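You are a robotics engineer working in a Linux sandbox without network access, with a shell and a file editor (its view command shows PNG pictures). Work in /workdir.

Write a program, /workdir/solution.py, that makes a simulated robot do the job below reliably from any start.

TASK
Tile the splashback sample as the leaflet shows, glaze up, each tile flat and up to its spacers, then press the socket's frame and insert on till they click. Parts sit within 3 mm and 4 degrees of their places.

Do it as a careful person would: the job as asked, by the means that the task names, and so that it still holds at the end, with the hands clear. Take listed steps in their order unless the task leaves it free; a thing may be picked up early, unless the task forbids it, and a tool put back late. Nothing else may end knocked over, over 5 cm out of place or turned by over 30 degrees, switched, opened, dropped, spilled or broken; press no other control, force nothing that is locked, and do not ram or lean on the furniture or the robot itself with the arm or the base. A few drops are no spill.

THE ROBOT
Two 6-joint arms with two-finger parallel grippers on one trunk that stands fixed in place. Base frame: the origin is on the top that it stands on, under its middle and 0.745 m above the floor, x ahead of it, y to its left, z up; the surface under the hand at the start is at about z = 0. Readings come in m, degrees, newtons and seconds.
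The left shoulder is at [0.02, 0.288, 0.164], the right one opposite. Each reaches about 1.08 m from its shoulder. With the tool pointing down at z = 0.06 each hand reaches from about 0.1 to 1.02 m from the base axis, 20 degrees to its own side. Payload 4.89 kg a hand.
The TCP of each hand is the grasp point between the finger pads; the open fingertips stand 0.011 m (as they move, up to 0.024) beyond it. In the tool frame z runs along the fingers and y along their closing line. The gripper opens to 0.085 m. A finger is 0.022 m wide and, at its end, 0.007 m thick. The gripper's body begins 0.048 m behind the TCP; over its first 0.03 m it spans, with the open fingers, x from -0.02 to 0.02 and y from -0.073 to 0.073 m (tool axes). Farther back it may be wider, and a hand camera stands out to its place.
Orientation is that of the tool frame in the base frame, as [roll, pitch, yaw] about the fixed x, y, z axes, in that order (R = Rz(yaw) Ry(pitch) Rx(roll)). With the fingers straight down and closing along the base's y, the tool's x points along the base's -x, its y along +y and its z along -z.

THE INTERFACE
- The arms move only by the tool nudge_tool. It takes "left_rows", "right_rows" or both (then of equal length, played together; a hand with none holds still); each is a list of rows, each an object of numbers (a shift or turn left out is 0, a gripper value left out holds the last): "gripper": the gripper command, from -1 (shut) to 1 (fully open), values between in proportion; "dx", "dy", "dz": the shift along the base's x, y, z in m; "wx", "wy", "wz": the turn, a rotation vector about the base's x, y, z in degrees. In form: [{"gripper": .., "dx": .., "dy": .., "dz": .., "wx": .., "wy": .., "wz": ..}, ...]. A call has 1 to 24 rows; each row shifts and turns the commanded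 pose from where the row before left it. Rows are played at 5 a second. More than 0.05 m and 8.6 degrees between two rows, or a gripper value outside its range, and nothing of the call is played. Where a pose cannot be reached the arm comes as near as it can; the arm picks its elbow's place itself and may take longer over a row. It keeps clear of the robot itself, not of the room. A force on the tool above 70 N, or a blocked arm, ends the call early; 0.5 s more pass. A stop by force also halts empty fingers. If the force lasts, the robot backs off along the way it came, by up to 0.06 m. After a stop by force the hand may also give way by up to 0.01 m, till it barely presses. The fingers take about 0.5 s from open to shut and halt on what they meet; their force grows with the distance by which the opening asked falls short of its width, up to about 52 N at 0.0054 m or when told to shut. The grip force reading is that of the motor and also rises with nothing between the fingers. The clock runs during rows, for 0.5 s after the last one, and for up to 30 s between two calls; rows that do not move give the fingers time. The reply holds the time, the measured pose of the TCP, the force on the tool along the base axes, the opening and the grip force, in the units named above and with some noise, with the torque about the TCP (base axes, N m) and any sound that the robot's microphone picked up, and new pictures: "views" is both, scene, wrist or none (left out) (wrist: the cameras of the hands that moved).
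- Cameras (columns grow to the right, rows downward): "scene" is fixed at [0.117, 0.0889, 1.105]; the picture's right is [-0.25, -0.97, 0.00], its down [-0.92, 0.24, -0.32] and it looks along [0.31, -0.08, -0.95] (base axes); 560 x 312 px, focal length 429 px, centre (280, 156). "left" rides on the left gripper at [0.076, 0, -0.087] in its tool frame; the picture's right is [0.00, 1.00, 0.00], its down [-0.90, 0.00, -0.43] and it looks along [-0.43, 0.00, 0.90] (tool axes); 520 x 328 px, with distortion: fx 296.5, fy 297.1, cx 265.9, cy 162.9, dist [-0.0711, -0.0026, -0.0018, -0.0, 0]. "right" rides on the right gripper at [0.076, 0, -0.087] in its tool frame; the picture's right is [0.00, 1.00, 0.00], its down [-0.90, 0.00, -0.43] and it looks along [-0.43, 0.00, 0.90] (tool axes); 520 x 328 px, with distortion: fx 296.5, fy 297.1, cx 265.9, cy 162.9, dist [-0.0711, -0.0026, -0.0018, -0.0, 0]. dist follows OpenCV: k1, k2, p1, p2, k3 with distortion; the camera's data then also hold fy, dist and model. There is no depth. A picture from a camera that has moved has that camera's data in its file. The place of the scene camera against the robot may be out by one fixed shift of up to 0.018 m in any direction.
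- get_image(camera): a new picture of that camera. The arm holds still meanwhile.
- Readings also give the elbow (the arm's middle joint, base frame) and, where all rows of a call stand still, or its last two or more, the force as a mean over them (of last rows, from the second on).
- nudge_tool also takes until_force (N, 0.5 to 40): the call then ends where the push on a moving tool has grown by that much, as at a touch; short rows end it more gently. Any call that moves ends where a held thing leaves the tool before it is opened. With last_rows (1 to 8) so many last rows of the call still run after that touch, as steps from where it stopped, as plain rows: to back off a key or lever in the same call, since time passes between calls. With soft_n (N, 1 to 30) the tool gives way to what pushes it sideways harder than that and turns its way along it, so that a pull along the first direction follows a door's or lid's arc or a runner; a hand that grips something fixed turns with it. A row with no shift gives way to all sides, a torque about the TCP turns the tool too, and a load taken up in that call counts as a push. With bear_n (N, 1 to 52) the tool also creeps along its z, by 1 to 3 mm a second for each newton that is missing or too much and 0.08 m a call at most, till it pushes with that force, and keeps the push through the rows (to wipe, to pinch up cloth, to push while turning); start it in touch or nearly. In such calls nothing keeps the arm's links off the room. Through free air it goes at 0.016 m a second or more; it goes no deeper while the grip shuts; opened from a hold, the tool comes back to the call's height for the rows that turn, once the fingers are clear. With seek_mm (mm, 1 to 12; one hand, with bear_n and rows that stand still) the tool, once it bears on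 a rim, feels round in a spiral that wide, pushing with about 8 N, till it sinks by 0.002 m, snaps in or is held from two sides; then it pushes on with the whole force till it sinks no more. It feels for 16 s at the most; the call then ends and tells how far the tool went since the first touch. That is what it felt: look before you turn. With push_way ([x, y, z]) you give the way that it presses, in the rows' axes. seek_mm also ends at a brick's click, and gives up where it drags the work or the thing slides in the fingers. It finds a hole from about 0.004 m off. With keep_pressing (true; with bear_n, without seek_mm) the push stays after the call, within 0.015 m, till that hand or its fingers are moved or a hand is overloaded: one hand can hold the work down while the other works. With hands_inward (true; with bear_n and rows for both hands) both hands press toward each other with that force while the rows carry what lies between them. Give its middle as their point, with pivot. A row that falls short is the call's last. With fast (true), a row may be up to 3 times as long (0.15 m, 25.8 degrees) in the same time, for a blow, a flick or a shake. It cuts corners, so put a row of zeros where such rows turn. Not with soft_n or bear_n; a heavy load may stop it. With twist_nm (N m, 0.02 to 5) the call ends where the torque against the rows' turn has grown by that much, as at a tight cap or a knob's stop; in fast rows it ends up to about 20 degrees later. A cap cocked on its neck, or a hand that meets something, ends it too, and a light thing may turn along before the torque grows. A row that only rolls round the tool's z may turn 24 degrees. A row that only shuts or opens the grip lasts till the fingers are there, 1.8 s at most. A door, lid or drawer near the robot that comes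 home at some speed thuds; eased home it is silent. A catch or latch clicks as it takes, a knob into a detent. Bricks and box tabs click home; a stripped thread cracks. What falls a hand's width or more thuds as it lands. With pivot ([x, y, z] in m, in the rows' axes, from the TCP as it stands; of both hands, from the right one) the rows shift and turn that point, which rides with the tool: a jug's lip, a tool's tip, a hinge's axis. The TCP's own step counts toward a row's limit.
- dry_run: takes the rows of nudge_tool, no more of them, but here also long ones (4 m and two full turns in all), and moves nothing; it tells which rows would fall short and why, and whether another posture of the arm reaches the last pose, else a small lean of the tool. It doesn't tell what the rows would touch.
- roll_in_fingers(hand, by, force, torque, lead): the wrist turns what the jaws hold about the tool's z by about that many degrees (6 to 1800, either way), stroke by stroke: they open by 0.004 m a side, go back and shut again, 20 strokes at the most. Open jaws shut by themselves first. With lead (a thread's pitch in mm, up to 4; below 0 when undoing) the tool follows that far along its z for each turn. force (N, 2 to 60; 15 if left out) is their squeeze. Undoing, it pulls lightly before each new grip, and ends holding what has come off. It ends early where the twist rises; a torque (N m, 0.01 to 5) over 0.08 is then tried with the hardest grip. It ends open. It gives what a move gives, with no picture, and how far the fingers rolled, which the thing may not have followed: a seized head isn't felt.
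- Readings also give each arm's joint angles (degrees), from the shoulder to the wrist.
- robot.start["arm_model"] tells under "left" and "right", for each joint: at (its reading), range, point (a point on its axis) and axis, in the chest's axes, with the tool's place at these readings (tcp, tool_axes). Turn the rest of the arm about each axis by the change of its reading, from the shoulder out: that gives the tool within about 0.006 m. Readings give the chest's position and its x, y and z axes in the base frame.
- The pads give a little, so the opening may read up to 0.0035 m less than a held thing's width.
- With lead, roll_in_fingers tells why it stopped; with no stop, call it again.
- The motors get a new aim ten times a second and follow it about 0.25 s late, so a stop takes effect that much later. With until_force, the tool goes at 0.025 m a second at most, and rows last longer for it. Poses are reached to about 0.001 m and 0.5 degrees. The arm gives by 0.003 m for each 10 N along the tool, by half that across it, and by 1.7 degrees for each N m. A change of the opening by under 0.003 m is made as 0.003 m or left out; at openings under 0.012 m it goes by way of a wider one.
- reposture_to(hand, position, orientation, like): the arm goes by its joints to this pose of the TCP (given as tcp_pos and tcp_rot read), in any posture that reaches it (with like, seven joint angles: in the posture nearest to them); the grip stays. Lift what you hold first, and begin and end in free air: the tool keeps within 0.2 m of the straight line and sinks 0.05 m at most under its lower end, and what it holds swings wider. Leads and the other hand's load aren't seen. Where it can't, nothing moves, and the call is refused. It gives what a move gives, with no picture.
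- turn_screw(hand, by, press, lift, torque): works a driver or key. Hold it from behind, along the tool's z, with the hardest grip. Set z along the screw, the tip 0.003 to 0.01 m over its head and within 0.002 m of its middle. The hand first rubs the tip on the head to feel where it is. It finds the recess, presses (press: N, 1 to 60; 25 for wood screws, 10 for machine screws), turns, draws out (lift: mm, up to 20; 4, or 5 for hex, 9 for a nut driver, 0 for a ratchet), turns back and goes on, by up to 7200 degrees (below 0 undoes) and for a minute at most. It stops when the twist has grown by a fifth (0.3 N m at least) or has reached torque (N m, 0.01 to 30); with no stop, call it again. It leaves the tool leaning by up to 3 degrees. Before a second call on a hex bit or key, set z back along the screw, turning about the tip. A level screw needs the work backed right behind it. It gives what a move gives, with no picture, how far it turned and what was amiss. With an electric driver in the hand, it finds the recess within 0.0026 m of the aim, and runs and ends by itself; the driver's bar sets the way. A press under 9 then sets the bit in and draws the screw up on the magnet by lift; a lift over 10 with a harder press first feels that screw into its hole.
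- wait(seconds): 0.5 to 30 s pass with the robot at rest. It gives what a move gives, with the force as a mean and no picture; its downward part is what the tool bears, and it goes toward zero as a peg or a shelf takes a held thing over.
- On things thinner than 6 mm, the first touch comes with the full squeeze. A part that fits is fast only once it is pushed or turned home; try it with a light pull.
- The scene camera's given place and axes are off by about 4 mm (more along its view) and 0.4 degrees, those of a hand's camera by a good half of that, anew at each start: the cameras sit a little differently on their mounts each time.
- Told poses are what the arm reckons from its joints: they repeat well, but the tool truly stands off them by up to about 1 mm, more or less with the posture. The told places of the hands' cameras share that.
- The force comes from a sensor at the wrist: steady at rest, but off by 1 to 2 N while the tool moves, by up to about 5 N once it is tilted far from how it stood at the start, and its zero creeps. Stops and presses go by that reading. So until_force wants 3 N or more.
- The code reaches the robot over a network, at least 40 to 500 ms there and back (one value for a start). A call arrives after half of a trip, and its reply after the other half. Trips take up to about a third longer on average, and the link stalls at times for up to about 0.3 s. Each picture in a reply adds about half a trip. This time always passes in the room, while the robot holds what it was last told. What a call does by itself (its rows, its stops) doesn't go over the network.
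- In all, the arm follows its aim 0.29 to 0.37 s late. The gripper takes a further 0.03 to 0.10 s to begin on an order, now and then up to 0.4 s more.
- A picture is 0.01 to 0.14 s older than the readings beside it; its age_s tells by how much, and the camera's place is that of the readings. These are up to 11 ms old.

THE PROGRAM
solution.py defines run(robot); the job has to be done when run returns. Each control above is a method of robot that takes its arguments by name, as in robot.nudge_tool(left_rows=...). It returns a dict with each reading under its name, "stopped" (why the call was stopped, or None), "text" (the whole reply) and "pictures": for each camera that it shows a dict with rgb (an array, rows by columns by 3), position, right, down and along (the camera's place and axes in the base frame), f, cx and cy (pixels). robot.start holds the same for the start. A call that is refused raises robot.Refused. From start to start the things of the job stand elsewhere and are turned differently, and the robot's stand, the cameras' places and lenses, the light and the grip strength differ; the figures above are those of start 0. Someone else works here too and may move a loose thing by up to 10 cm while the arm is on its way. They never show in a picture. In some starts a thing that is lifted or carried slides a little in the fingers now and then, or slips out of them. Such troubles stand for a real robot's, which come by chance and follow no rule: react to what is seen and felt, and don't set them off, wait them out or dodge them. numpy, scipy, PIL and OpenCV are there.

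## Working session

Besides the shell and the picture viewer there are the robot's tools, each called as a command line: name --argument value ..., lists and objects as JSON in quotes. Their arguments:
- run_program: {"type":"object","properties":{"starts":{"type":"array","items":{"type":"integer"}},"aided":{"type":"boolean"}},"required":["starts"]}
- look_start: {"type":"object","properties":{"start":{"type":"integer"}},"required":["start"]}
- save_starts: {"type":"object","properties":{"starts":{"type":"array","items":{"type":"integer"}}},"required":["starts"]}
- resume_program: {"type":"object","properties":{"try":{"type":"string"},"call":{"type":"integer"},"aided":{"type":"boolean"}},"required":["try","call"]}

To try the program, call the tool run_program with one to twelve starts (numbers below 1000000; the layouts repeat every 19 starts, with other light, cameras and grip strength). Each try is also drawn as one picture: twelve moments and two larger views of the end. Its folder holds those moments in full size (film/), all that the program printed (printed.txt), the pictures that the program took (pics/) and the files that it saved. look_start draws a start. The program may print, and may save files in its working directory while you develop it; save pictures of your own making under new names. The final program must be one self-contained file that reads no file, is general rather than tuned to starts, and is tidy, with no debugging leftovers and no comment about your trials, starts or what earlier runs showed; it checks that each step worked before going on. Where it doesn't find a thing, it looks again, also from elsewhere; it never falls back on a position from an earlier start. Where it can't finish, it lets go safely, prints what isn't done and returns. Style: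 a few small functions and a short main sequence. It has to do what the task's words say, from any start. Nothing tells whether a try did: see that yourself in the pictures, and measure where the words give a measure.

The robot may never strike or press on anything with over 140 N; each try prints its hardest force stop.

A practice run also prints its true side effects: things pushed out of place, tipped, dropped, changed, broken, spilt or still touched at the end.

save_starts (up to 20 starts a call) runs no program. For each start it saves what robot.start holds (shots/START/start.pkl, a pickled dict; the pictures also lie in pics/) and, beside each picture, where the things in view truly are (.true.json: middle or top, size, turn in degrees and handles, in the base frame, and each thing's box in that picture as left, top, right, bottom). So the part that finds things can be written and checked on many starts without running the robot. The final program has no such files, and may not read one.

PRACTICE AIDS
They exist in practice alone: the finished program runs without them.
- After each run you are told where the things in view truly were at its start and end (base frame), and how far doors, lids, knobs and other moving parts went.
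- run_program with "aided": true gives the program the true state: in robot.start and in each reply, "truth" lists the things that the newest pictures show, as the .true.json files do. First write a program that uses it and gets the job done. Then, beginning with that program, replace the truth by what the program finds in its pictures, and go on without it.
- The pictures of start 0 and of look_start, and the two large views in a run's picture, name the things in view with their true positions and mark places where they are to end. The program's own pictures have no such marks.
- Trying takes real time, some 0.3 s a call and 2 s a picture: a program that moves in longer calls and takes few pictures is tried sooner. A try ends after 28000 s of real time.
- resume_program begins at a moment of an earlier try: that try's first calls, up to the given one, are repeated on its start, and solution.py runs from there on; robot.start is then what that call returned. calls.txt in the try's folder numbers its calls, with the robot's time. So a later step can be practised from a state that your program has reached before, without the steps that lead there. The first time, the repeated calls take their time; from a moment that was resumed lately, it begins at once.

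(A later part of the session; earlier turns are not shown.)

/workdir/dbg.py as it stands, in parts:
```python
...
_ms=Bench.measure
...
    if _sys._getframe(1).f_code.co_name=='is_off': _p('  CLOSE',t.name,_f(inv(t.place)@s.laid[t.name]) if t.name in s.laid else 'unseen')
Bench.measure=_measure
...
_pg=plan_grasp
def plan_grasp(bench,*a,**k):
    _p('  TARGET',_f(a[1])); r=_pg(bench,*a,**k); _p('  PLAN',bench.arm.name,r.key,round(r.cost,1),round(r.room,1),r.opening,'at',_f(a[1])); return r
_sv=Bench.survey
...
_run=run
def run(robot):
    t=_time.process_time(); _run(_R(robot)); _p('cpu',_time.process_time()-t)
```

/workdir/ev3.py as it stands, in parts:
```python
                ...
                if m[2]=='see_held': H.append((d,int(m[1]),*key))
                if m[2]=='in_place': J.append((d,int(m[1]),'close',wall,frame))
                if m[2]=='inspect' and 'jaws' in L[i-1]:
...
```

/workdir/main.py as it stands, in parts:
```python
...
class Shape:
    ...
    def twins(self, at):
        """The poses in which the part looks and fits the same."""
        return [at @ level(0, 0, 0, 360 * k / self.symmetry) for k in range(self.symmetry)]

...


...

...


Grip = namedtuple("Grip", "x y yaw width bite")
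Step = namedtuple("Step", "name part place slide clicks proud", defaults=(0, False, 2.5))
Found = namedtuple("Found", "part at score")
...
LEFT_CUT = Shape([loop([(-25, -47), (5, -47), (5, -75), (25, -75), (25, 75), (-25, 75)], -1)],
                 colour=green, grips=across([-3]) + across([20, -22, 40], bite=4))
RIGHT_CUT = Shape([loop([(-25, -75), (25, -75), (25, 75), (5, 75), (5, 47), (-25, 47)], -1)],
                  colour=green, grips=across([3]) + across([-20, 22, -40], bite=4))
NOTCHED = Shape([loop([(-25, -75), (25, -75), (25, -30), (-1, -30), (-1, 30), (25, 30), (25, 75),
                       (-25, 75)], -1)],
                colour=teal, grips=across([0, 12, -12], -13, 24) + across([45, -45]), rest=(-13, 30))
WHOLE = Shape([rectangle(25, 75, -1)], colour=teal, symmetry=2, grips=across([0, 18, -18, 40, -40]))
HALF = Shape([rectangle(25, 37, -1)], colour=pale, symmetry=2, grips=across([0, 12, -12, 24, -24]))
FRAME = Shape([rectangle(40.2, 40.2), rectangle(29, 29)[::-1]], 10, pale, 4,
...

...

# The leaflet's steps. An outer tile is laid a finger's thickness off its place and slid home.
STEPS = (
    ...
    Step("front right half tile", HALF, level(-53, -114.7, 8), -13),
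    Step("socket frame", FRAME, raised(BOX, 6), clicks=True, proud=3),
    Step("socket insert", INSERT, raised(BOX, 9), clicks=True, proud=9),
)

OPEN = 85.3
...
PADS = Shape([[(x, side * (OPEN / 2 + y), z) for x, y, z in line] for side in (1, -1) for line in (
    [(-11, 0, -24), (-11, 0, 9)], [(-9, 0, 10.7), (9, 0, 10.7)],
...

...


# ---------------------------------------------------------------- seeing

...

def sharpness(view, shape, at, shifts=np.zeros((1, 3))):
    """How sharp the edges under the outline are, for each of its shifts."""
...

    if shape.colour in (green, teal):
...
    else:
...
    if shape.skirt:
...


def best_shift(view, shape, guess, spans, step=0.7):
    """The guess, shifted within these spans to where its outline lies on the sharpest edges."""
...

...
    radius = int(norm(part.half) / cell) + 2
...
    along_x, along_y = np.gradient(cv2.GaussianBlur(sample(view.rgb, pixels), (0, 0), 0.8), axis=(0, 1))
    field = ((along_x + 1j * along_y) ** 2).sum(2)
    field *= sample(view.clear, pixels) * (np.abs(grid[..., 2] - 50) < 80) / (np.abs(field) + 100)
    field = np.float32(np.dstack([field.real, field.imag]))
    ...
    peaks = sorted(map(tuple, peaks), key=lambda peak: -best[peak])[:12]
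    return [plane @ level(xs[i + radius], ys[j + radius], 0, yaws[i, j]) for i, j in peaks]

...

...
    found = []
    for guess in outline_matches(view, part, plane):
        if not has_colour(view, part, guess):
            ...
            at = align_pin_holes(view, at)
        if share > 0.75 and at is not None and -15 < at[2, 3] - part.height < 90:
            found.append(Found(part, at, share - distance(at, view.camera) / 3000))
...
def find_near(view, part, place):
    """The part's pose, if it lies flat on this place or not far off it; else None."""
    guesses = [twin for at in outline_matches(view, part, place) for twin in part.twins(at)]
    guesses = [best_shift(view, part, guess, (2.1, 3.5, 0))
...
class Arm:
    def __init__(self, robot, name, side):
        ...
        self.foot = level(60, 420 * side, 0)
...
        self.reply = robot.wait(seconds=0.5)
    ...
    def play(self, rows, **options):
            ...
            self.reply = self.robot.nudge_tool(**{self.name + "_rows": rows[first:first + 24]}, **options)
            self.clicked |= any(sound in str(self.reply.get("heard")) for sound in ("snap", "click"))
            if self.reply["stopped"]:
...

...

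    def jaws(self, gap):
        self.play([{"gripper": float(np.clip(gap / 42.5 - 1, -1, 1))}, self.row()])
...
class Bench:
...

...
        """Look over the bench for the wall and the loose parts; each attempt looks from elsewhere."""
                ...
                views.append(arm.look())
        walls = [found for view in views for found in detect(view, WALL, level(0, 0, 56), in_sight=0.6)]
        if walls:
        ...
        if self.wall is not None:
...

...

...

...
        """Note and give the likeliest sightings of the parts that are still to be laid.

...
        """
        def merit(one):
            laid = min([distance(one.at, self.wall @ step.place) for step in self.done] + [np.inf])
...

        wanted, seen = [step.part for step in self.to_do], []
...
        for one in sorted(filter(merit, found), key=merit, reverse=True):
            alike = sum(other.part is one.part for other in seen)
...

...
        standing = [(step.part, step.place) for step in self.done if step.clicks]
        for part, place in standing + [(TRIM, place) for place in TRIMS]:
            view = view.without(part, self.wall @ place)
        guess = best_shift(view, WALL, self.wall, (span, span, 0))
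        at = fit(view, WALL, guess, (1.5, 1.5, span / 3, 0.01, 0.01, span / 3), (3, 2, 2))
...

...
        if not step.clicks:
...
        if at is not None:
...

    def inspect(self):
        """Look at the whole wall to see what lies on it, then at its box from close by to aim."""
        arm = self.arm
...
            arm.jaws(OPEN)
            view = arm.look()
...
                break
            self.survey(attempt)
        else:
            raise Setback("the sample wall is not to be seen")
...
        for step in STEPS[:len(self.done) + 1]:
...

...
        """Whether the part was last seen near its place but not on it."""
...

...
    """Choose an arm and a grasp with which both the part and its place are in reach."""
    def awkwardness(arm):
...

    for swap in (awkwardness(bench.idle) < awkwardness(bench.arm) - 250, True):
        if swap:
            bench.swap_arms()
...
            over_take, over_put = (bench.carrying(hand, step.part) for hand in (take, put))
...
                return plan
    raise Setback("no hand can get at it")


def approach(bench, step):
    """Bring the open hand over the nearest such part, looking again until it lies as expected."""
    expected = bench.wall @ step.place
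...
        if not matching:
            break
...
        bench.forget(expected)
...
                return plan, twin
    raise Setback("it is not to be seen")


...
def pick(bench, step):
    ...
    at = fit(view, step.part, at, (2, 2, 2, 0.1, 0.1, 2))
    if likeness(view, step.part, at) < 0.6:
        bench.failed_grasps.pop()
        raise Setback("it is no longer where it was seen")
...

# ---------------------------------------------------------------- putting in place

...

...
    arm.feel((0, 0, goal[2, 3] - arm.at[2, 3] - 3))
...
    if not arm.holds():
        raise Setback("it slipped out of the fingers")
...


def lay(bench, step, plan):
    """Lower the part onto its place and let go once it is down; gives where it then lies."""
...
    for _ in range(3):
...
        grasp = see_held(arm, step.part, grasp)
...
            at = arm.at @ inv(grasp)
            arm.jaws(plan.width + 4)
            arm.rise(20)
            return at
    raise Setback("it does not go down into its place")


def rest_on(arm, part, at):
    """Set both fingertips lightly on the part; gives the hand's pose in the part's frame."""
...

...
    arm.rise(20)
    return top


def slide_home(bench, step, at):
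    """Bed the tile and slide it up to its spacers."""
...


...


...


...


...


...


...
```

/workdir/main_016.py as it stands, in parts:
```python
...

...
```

```bash
cd /workdir && python3 - <<'EOF'
from ed import *
rep("clicks=1, proud=3","clicks=True, proud=3"); rep("clicks=2, proud=9","clicks=True, proud=9"); rep("defaults=(0, 0, 1.8)","defaults=(0, False, 2.5)")
rep("ACROSS = [Grip(0, y, 90, 50, 6) for y in (0, 15, -15)]\n","")
rep('''Grip = namedtuple(''','''def across(offsets, x=0, width=50, bite=6):
    return [Grip(x, y, 90, width, bite) for y in offsets]


Grip = namedtuple(''')
rep("grips=[Grip(0, -3, 90, 50, 6)]","grips=across([-3]) + across([20, -22, 40], bite=4)")
rep("grips=[Grip(0, 3, 90, 50, 6)]","grips=across([3]) + across([-20, 22, -40], bite=4)")
rep("grips=[Grip(-13, y, 90, 24, 6) for y in (0, 12, -12)]","grips=across([0, 12, -12], -13, 24) + across([45, -45])")
rep("colour=teal, symmetry=2, grips=ACROSS","colour=teal, symmetry=2, grips=across([0, 18, -18, 40, -40])")
rep("colour=pale, symmetry=2, grips=ACROSS","colour=pale, symmetry=2, grips=across([0, 12, -12, 24, -24])")
rep('''# The leaflet's steps.''','''# What stands in the fingers' way on the kit's board and on the wall: top faces and half sizes.
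BATTENS = ((90, 275), (90, 360), (5, 255), (5, 356), (-80, 228), (-80, 272), (-80, 338), (-80, 382))
SPACERS = ((26.5, 45), (26.5, 125), (-26.5, 52), (-26.5, 95), (-26.5, 130))
BOARD_SOLIDS = [(np.eye(4), (155, 450)), (level(-115, -60, 22), (33, 33)),
                *((level(x, side * y, 7), (14, 5)) for x, y in BATTENS for side in (1, -1))]
WALL_SOLIDS = [(np.eye(4), WALL.half), (BOX, (28, 28)), *((at, (80, 3)) for at in TRIMS),
               *((level(x, side * y, 4), (2, 6)) for x, y in SPACERS for side in (1, -1))]

# The leaflet's steps.''')
rep('''OPEN = 85.3
''','''OPEN = 85.3
CAMERA = np.array([76, 0, -87])
''')
rep('''# ---------------------------------------------------------------- seeing''','''def hand_points(gap):
    """Points on the fingers and under the camera."""
    camera = CAMERA + list(product((-30, 0, 30), (-25, 0, 25), [15]))
    return np.vstack([finger(gap, 1), finger(gap, -1), camera])


# ---------------------------------------------------------------- seeing''')
sub("def sharpness(","def best_shift(",'''def sharpness(view, shape, at, shifts=np.zeros((1, 3))):
    """How sharp the edges under the outline are, for each of its shifts."""
    def under(image, points):
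        return sample(image, view.project(apply(at, shifts[:, None] + points)))

    if shape.colour in (green, teal):
        inset = shape.inward * distance(at, view.camera) / view.focal[0]
        edges = shape.contrast(under(view.rgb, shape.points + inset), under(view.rgb, shape.points - inset))
    else:
        edges = under(view.slope, shape.points)
    if shape.skirt:
        edges = np.maximum(edges, under(view.slope, shape.silhouette(view, at)))
    return (np.sqrt(edges) * under(view.clear, shape.points)).mean(1)


''')
sub("def outline_matches(","    along_x, along_y",'''def outline_matches(view, part, plane, cell=2.5):
    """Poses in the plane at which the picture's edges run like the part's outline."""
    drop = view.camera[2, 3] - plane[2, 3]
    middle = apply(inv(plane), view.camera[:3, 3] - view.camera[:3, 2] * drop / view.camera[2, 2])
    radius = int(norm(part.half) / cell) + 2
    xs, ys = (c + np.arange(-0.6 * drop - 100, 0.6 * drop + 100, cell) for c in middle[:2])
    grid = apply(plane, np.stack(np.broadcast_arrays(xs[:, None], ys, 0), -1))
    pixels = view.project(grid)
''')
rep("field *= sample(view.clear, pixels) / (","field *= sample(view.clear, pixels) * (np.abs(grid[..., 2] - 50) < 80) / (")
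rep("return [level(xs[i + radius], ys[j + radius], z, yaws[i, j])","return [plane @ level(xs[i + radius], ys[j + radius], 0, yaws[i, j])")
rep('''def detect(view, part, z, in_sight=0.8):
    """Every such part in the picture that lies face up with its top at about height z."""''','''def detect(view, part, plane, in_sight):
    """Every such part in the picture that lies face up with its top near the plane."""''')
rep("outline_matches(view, part, z)","outline_matches(view, part, plane)")
rep("outline_matches(view, part, place[2, 3])","outline_matches(view, part, place)")
rep("at[2, 3] > part.height - 15:","-15 < at[2, 3] - part.height < 90:")
rep("detect(view, WALL, 56,","detect(view, WALL, level(0, 0, 56),")
rep('''    def jaws(self''','''    def rub(self, goal, force):
        """Move sideways to the goal while bearing down."""
        rows = self.rows([raised(goal, self.at[2, 3] - goal[2, 3])], mm=1.2, degrees=1)
        self.play([self.row()] * 2 + rows + [self.row()] * 2, bear_n=force)

    def jaws(self''')
rep('''    def survey(self, attempt):''','''    def survey(self, attempt, slopes=()):''')
rep("self.find_loose(views, (22, 64))","self.find_loose(views, slopes, in_sight=0.8)")
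sub("    def find_loose(","        for one in sorted(filter",'''    def search(self, attempt):
        """Survey the bench for a lost part, which may lean on the wall's front or ends."""
        edges = ((180, (92, 0, 0)), (90, (160, 0, 8)), (-90, (160, 0, 8)))
        self.survey(attempt, [self.wall @ level(0, 0, 0, yaw) @ pose(edge, (0, tilt, 0)) @ level(30, 0, 8)
                              for yaw, edge in edges for tilt in (25, 43, 60)])

    def over_wall(self, at):
        return (np.abs(apply(inv(self.wall), at[:3, 3])[:2]) < WALL.half - 5).all()

    def find_loose(self, views, slopes, in_sight):
        """Note and give the likeliest sightings of the parts that are still to be laid.

        The part that is next in turn is also sought on the given slopes.
        """
        def merit(one):
            laid = min([distance(one.at, self.wall @ step.place) for step in self.done] + [np.inf])
            buried = self.over_wall(one.at) and one.at[2, 3] < self.wall[2, 3]
            return 0 if buried or laid < 5 else one.score - 0.2 * (laid < 25)

        wanted, seen = [step.part for step in self.to_do], []
        sought = [*product(set(wanted), (level(0, 0, 22), level(0, 0, 64))), *product(wanted[:1], slopes)]
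        found = [one for view in views for part, plane in sought for one in detect(view, part, plane, in_sight)]
''')
sub("    def track_wall(","def plan_grasp",'''    def see_wall(self, view, span):
        """The wall's pose in this view; None if it is not within the span of where it was."""
        standing = [(step.part, step.place) for step in self.done if step.clicks]
        for part, place in standing + [(TRIM, place) for place in TRIMS]:
            view = view.without(part, self.wall @ place)
        guess = best_shift(view, WALL, self.wall, (span, span, 0))
        at = fit(view, WALL, guess, (1.5, 1.5, span / 3, 0.01, 0.01, span / 3), (3, 2, 2))
        return levelled(at) if support(view, WALL, at, in_sight=0.1) > 0.55 else None

    def measure(self, view, wall, step):
        """Note where the step's part lies on the wall, if it is near its place."""
        if not step.clicks:
            view = view.without(FRAME, wall @ raised(BOX, 6))
        at = find_near(view, step.part, wall @ step.place)
        self.laid.pop(step.name, None)
        if at is not None:
            self.laid[step.name] = inv(wall) @ at

    def inspect(self):
        """Look at the whole wall to see what lies on it, then at its box from close by to aim."""
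        arm = self.arm
        for attempt in range(4):
            arm.go(self.wall @ downward(-15 - 15 * attempt, 50 * arm.side, 205, -90 * arm.side, -10))
            arm.jaws(OPEN)
            view = arm.look()
            wall = self.see_wall(view, span=7)
            if wall is not None:
                break
            self.survey(attempt)
        else:
            raise Setback("the sample wall is not to be seen")
        self.wall = wall
        for step in STEPS[:len(self.done) + 1]:
            self.measure(view, wall, step)
        arm.go(wall @ downward(-15, -30 * arm.side, 75, -90 * arm.side))
        closer = self.see_wall(arm.look(), span=2.1)
        self.wall = wall if closer is None else closer

    def seems_off(self, step):
        """Whether the part was last seen near its place but not on it."""
        at = self.laid.get(step.name, step.place)
        return apart(at, step.place) > 2 or angle(at, step.place) > 2.5

    def is_off(self, step):
        """Whether the tile still seems off its place when seen from straight above."""
        if self.seems_off(step) or step.name not in self.laid:
            camera = self.wall @ step.place @ downward(0, 0, 190, -90 * self.arm.side, -25)
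            self.arm.go(camera @ pose(-CAMERA))
            view = self.arm.look()
            wall = self.see_wall(view, span=1.4)
            self.measure(view, self.wall if wall is None else wall, step)
        return self.seems_off(step)

    def lying_ready(self, step):
        """The part's pose, if it can be slid or pressed home from where it lies; else None."""
        if step.name not in self.laid or step.clicks and self.seems_off(step):
            return None
        return self.wall @ self.laid[step.name]

    def clearance(self, points):
        """How far the points stay from everything known."""
        solids = [(np.eye(4), (2000, 2000))]
        solids += [(self.board @ top, half) for top, half in BOARD_SOLIDS]
        solids += [(self.wall @ top, half) for top, half in WALL_SOLIDS]
        solids += [(self.wall @ step.place, step.part.half) for step in self.done]
        solids += [(one.at, one.part.half) for one in self.loose]
        local = [(apply(inv(top), points), half) for top, half in solids]
        return min(np.maximum((np.abs(p[:, :2]) - half).max(1), 2 * p[:, 2] + 3).min() for p, half in local)

    def headroom(self, hand, part):
        """How far that pose of the hand has to be raised for the part to pass over the wall."""
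        return max(self.wall[2, 3] + 42 + part.height - hand[2, 3], 15)

    def carrying(self, hand, part):
        return raised(hand, self.headroom(hand, part))

    def hovering(self, hand, part):
        return hand @ level(0, 0, -max(self.headroom(hand, part), 50))


# ---------------------------------------------------------------- picking up

def grasp_options(bench, step, at):
    """The ways for the working arm to take the part, best first; a grasp is hand in part frame."""
    easy, options = downward(0, 0, 0, -70 * bench.arm.side), []
    for (rank, grip), flip, lean, spare in product(enumerate(step.part.grips), (0, 180), (0, 18, -18), (9, 4)):
        corner, opening = 10 * abs(np.sin(np.radians(lean))), min(grip.width + spare, OPEN)
        grasp = (downward(grip.x, grip.y, corner - grip.bite, grip.yaw + flip, lean)
                 @ level(0, 0, -fingertip(grip.width)))
        room, slant = bench.clearance(apply(at @ grasp, hand_points(opening))), 180 - tilt_of(at @ grasp)
        place = min(step.part.twins(level(step.slide, 0, 0) @ step.place),
                    key=lambda twin: angle(easy, twin @ grasp))
        twist = angle(easy, at @ grasp) + angle(easy, place @ grasp)
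        key = (step.name, rank, lean)
        cost = (3 * max(4 - min(room, spare / 2), 0) + 20 * (room < 0) + 2 * rank + abs(lean) / 3
                + twist / 90 + max(slant - 35, 0) + 5 * bench.failed_grasps.count(key))
        if slant < 56 and grip.bite - corner > 2:
            options.append(Plan(cost, key, room, grip.width, opening, grasp, place))
    return sorted(options, key=lambda plan: plan.cost)


''')
sub("def plan_grasp","# ---------------------------------------------------------------- putting",'''def plan_grasp(bench, step, at):
    """Choose an arm and a grasp with which both the part and its place are in reach."""
    def awkwardness(arm):
        return distance(arm.foot, at) + 1000 * (distance(arm.foot, at) < 262)

    for swap in (awkwardness(bench.idle) < awkwardness(bench.arm) - 250, True):
        if swap:
            bench.swap_arms()
        for plan in grasp_options(bench, step, at):
            take, put = at @ plan.grasp, bench.wall @ plan.place @ plan.grasp
            over_take, over_put = (bench.carrying(hand, step.part) for hand in (take, put))
            if bench.arm.reaches(bench.hovering(take, step.part), take, over_take, over_put, put):
                return plan
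    raise Setback("no hand can get at it")


def approach(bench, step):
    """Bring the open hand over the nearest such part, looking again until it lies as expected."""
    expected = bench.wall @ step.place
    for _ in range(6):
        matching = [one.at for one in bench.loose if one.part is step.part]
        if not matching:
            break
        expected = min(matching, key=lambda at: distance(at, expected))
        bench.forget(expected)
        plan = plan_grasp(bench, step, expected)
        hover = bench.hovering(expected @ plan.grasp, step.part)
        bench.arm.go(raised(hover, min(apart(hover, bench.arm.at), 50)), hover)
        slopes = [expected @ pose(turn=(x, y, 0)) for x, y in ((0, 0), (20, 0), (-20, 0), (0, 20), (0, -20))]
        for one in bench.find_loose([bench.arm.look()], slopes, in_sight=0.6):
            twin = one.part.nearest_twin(one.at, expected)
            if one.part is step.part and near(twin, expected, 3, 4):
                bench.forget(twin)
                return plan, twin
    raise Setback("it is not to be seen")


def make_room(bench, step, at):
    """Slide the part to the nearest spot where the fingers fit round it; False if there is none."""
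    part = step.part
    underside = apply(at, part.points + 2 * part.inward - (0, 0, part.height - 2))
    for length, heading in product((12, 25, 45), (0, 180, 90, 270, 45, 135, 225, 315)):
        way = length * (levelled(at) @ level(0, 0, 0, heading))[:3, 0]
        swept, to = np.vstack([underside + share * way for share in (0.25, 0.5, 0.75, 1)]), pose(way) @ at
        if (bench.over_wall(to) == bench.over_wall(at) and bench.clearance(swept) > 0
                and any(plan.room > 3 for plan in grasp_options(bench, step, to))):
            drag(bench.arm, part, at, [to])
            bench.arm.jaws(OPEN)
            bench.loose.append(Found(part, to, 1))
            return True
    return False


def pick(bench, step):
    """Take the part and lift it; gives the plan by which it is held."""
    plan, at = approach(bench, step)
    if plan.room < 0.5 and make_room(bench, step, at):
        plan, at = approach(bench, step)
    arm = bench.arm
    arm.jaws(plan.opening)
    arm.go(at @ plan.grasp @ level(0, 0, -50))
    bench.failed_grasps.append(plan.key)
    if arm.feel(34 * arm.at[:3, 2], pace=5, force=6):
        raise Setback("the hand met something on its way down")
    view = arm.look()
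    at = fit(view, step.part, at, (2, 2, 2, 0.1, 0.1, 2))
    if likeness(view, step.part, at) < 0.6:
        raise Setback("it is no longer where it was seen")
    arm.settle(at @ plan.grasp @ level(0, 0, -16))
    arm.feel(16 * arm.at[:3, 2], pace=2, force=5)
    if distance(arm.at, at @ plan.grasp) > 3:
        raise Setback("the fingers did not get round it")
    arm.jaws(plan.width - 8)
    if abs(arm.gap - plan.width) > 4:
        raise Setback("the fingers did not close on it")
    bench.failed_grasps.clear()
    if not arm.shift((0, 0, 15), pace=4):
        raise Setback(arm.reply["stopped"])
    arm.go(bench.carrying(arm.at, step.part), bench.carrying(levelled(at) @ plan.grasp, step.part))
    return plan


''')
rep('''    if likeness(view, step.part, at) < 0.6:
''','''    if likeness(view, step.part, at) < 0.6:
        bench.failed_grasps.pop()
''')
rep('''for k in range(self.symmetry)]
''','''for k in range(self.symmetry)]

    def nearest_twin(self, at, to):
        return min(self.twins(at), key=lambda twin: angle(twin, to))
''')
sub("def lay(","def rest_on",'''def lower(arm, goal, proud):
    """Lower the hand to the goal; if its load lands on an edge, rub it about till it drops in."""
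    arm.settle(raised(goal, arm.at[2, 3] - goal[2, 3]))
    arm.feel((0, 0, goal[2, 3] - arm.at[2, 3] - 3))
    for x, y in ((1.5, 0), (-1.5, 0), (0, 1.5), (0, -1.5), (0, 0)):
        if arm.holds() and arm.at[2, 3] - goal[2, 3] > proud:
            arm.rub(level(x, y, 0) @ goal, force=4)
    if not arm.holds():
        raise Setback("it slipped out of the fingers")
    return arm.at[2, 3] - goal[2, 3] <= proud


def lay(bench, step, plan):
    """Lower the part onto its place and let go once it is down; gives where it then lies."""
    arm, place, grasp = bench.arm, bench.wall @ plan.place, plan.grasp
    for _ in range(3):
        arm.go(bench.carrying(place @ grasp, step.part))
        grasp = see_held(arm, step.part, grasp)
        if lower(arm, place @ grasp, step.proud):
            at = arm.at @ inv(grasp)
            arm.jaws(plan.width + 4)
            arm.rise(20)
            return at
    raise Setback("it does not go down into its place")


''')
sub("def drag(","def let_go",'''def drag(arm, part, at, stations):
    """Slide the part through these poses under two fingertips; gives the height of its top."""
    hold = rest_on(arm, part, at)
    for station in stations + stations[-1:]:
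        arm.rub(station @ hold, force=6)
    top = arm.at[2, 3] - fingertip(arm.gap)
    arm.rise(20)
    return top


def slide_home(bench, step, at):
    """Bed the tile and slide it up to its spacers."""
    home = step.part.nearest_twin(bench.wall @ step.place, at)
    stations = [pose(x * bench.wall[:3, 0]) @ home for x in (step.slide, -step.slide / 10)]
    if abs(drag(bench.arm, step.part, levelled(at), stations) - home[2, 3]) > 1.8:
        raise Setback("it does not lie flat")


def press_home(bench, step, at):
    """Press on the part, harder each time, until it clicks."""
    arm = bench.arm
    arm.clicked = False
    rest_on(arm, step.part, levelled(at))
    for force in range(14, 51, 6):
        if not arm.clicked:
            arm.play([arm.row()] * 6, bear_n=force)
    arm.rise(30)
    if not arm.clicked:
        raise Setback("it did not click")


''')
rep("self.mount, self.clicks = np.eye(4), 0","self.mount, self.clicked = np.eye(4), False")
rep("self.clicks += any(","self.clicked |= any(")
rep("arm.rise(max(150 - arm.at[2, 3], 0))","arm.rise(max(220 - arm.at[2, 3], 0))")
sub("def install(","def run(",'''def install(bench, step):
    """Do one of the leaflet's steps; after a setback, look round and try again."""
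    at = None
    for attempt in range(10):
        try:
            if at is None:
                if attempt:
                    bench.search(attempt - 1)
                at = lay(bench, step, pick(bench, step))
            (press_home if step.clicks else slide_home)(bench, step, at)
        except Setback as setback:
            print(f"{step.name}: {setback}")
            let_go(bench.arm)
            bench.inspect()
            # A dropped part may lie ready; one that would not go home is picked up again.
            at = bench.lying_ready(step) if at is None else None
            continue
        bench.inspect()
        if step.clicks or not bench.is_off(step):
            return
        at = bench.lying_ready(step)
    raise Setback(f"gave up on the {step.name}")


def shifted_tiles(bench):
    return [step for step in bench.done if not step.clicks and bench.seems_off(step)]


def straighten(bench):
    """Slide back any tile that the later work has shifted."""
    for step in filter(bench.is_off, shifted_tiles(bench)):
        slide_home(bench, step._replace(slide=step.slide / 4), bench.lying_ready(step))
        bench.inspect()
        bench.is_off(step)


''')
rep("(*filter(bench.is_off, bench.done), *bench.to_do)","(*shifted_tiles(bench), *bench.to_do)")
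d=open('dbg.py').read().replace("def _measure(s,view,t):\n    _ms(s,view,t)","def _measure(s,view,w,t):\n    _ms(s,view,w,t)").replace("=='in_place'","=='is_off'").replace("if s.laid[t.name] is not None else","if t.name in s.laid else")
d=d.replace("    r=_pg(bench,*a,**k); _p('  PLAN',bench.arm.name,r.key,round(r.cost,1),round(r.room,1),r.opening)","    _p('  TARGET',_f(a[1])); r=_pg(bench,*a,**k); _p('  PLAN',bench.arm.name,r.key,round(r.cost,1),round(r.room,1),r.opening,'at',_f(a[1]))")
open('dbg.py','w').write(d)
save()
EOF
cat > inj.py <<'EOF'


# ======== test of the recovery: open the hand on purpose somewhere on the way
_lay = lay
def lay(bench, step, plan):
    if 'rng' not in _S: _S['rng'] = np.random.default_rng(int(abs(bench.arm.mount[0, 3]) * 1e5)); _S['dropped'] = set()
    if step.name not in _S['dropped']:
        _S['dropped'].add(step.name)
        arm = bench.arm
        rows = arm.rows([bench.carrying(bench.wall @ plan.place @ plan.grasp, step.part)])
        k = int(_S['rng'].integers(1, max(len(rows) - 1, 2)))
        first = _S['rng'].uniform(0.2, 1)
        rows = [{a: b * first for a, b in rows[0].items()}] + rows[1:k + 2]
        rows[k]['gripper'] = float(np.clip((plan.width + 6) / 42.5 - 1, -1, 1))
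        arm.play(rows + [arm.row()] * 2)
        _p('  DROP', step.name)
        raise Setback('x')
    return _lay(bench, step, plan)
def print(*a, **k):
    if 'file' in k: return _print(*a, **k)
    _print('PRINT', *a, file=_log, flush=True)
    if str(a[0]).startswith(('Not done', 'The sample')): _print(*a)
EOF
python3 - <<'EOF'
from vv import *
h=downward(0,0,190,-90,-25)@pose(-CAMERA); print(h[:3,3],h[:3,:3]@(-.43,0,.9))
import time; t=time.time()
V=[load('016_start0',n) for n in (156,159,162,165,168)]
b=Bench.__new__(Bench); b.done=list(STEPS[:2]); b.loose=[]; b.wall=level(428,60,56); b.board=b.wall@level(-43,0,-47); b.failed_grasps=[]
b.survey=lambda a,s: b.find_loose(V,s,.8); b.search(0); print(time.time()-t)
for o in b.loose: print([k for k in NM if NM[k] is o.part],f(o.at),round(o.score,2))
class A: side=-1
b.arm=A; at=[o.at for o in b.loose if o.part is NOTCHED][0]; b.forget(at)
for p in grasp_options(b,STEPS[2],at)[:3]: print(p[:5])
EOF
```

```text
[  0.  -32.1  79. ] [ 0. -0. -1.]
31.365102291107178
['notched tile'] 382.3 -151.0 46.8 / 25.0 0.7 -1.1 0.87
['half tile'] 306.8 -300.9 24.7 / 0.0 0.0 -0.1 0.87
['half tile'] 306.7 -190.7 23.8 / -0.0 0.0 -0.0 0.87
['half tile'] 306.2 309.7 21.9 / -0.0 -0.0 -0.1 0.86
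['socket frame'] 257.4 133.3 17.5 / 0.0 -0.0 9.5 0.86
['socket insert'] 209.6 -74.6 34.0 / -0.7 -14.1 -1.4 0.86
['whole tile'] 391.7 365.1 21.5 / 0.0 0.0 -0.0 0.86
['half tile'] 306.2 420.6 20.9 / -0.0 0.0 -0.1 0.85
(np.float64(0.5689696547714743), ('notched tile', 0, 0), np.float64(31.030281844365156), 24, 33)
(np.float64(2.5689696547714744), ('notched tile', 1, 0), np.float64(22.31565783969438), 24, 33)
(np.float64(3.5732893715495835), ('notched tile', 0, 0), np.float64(31.030281844365156), 24, 33)
```

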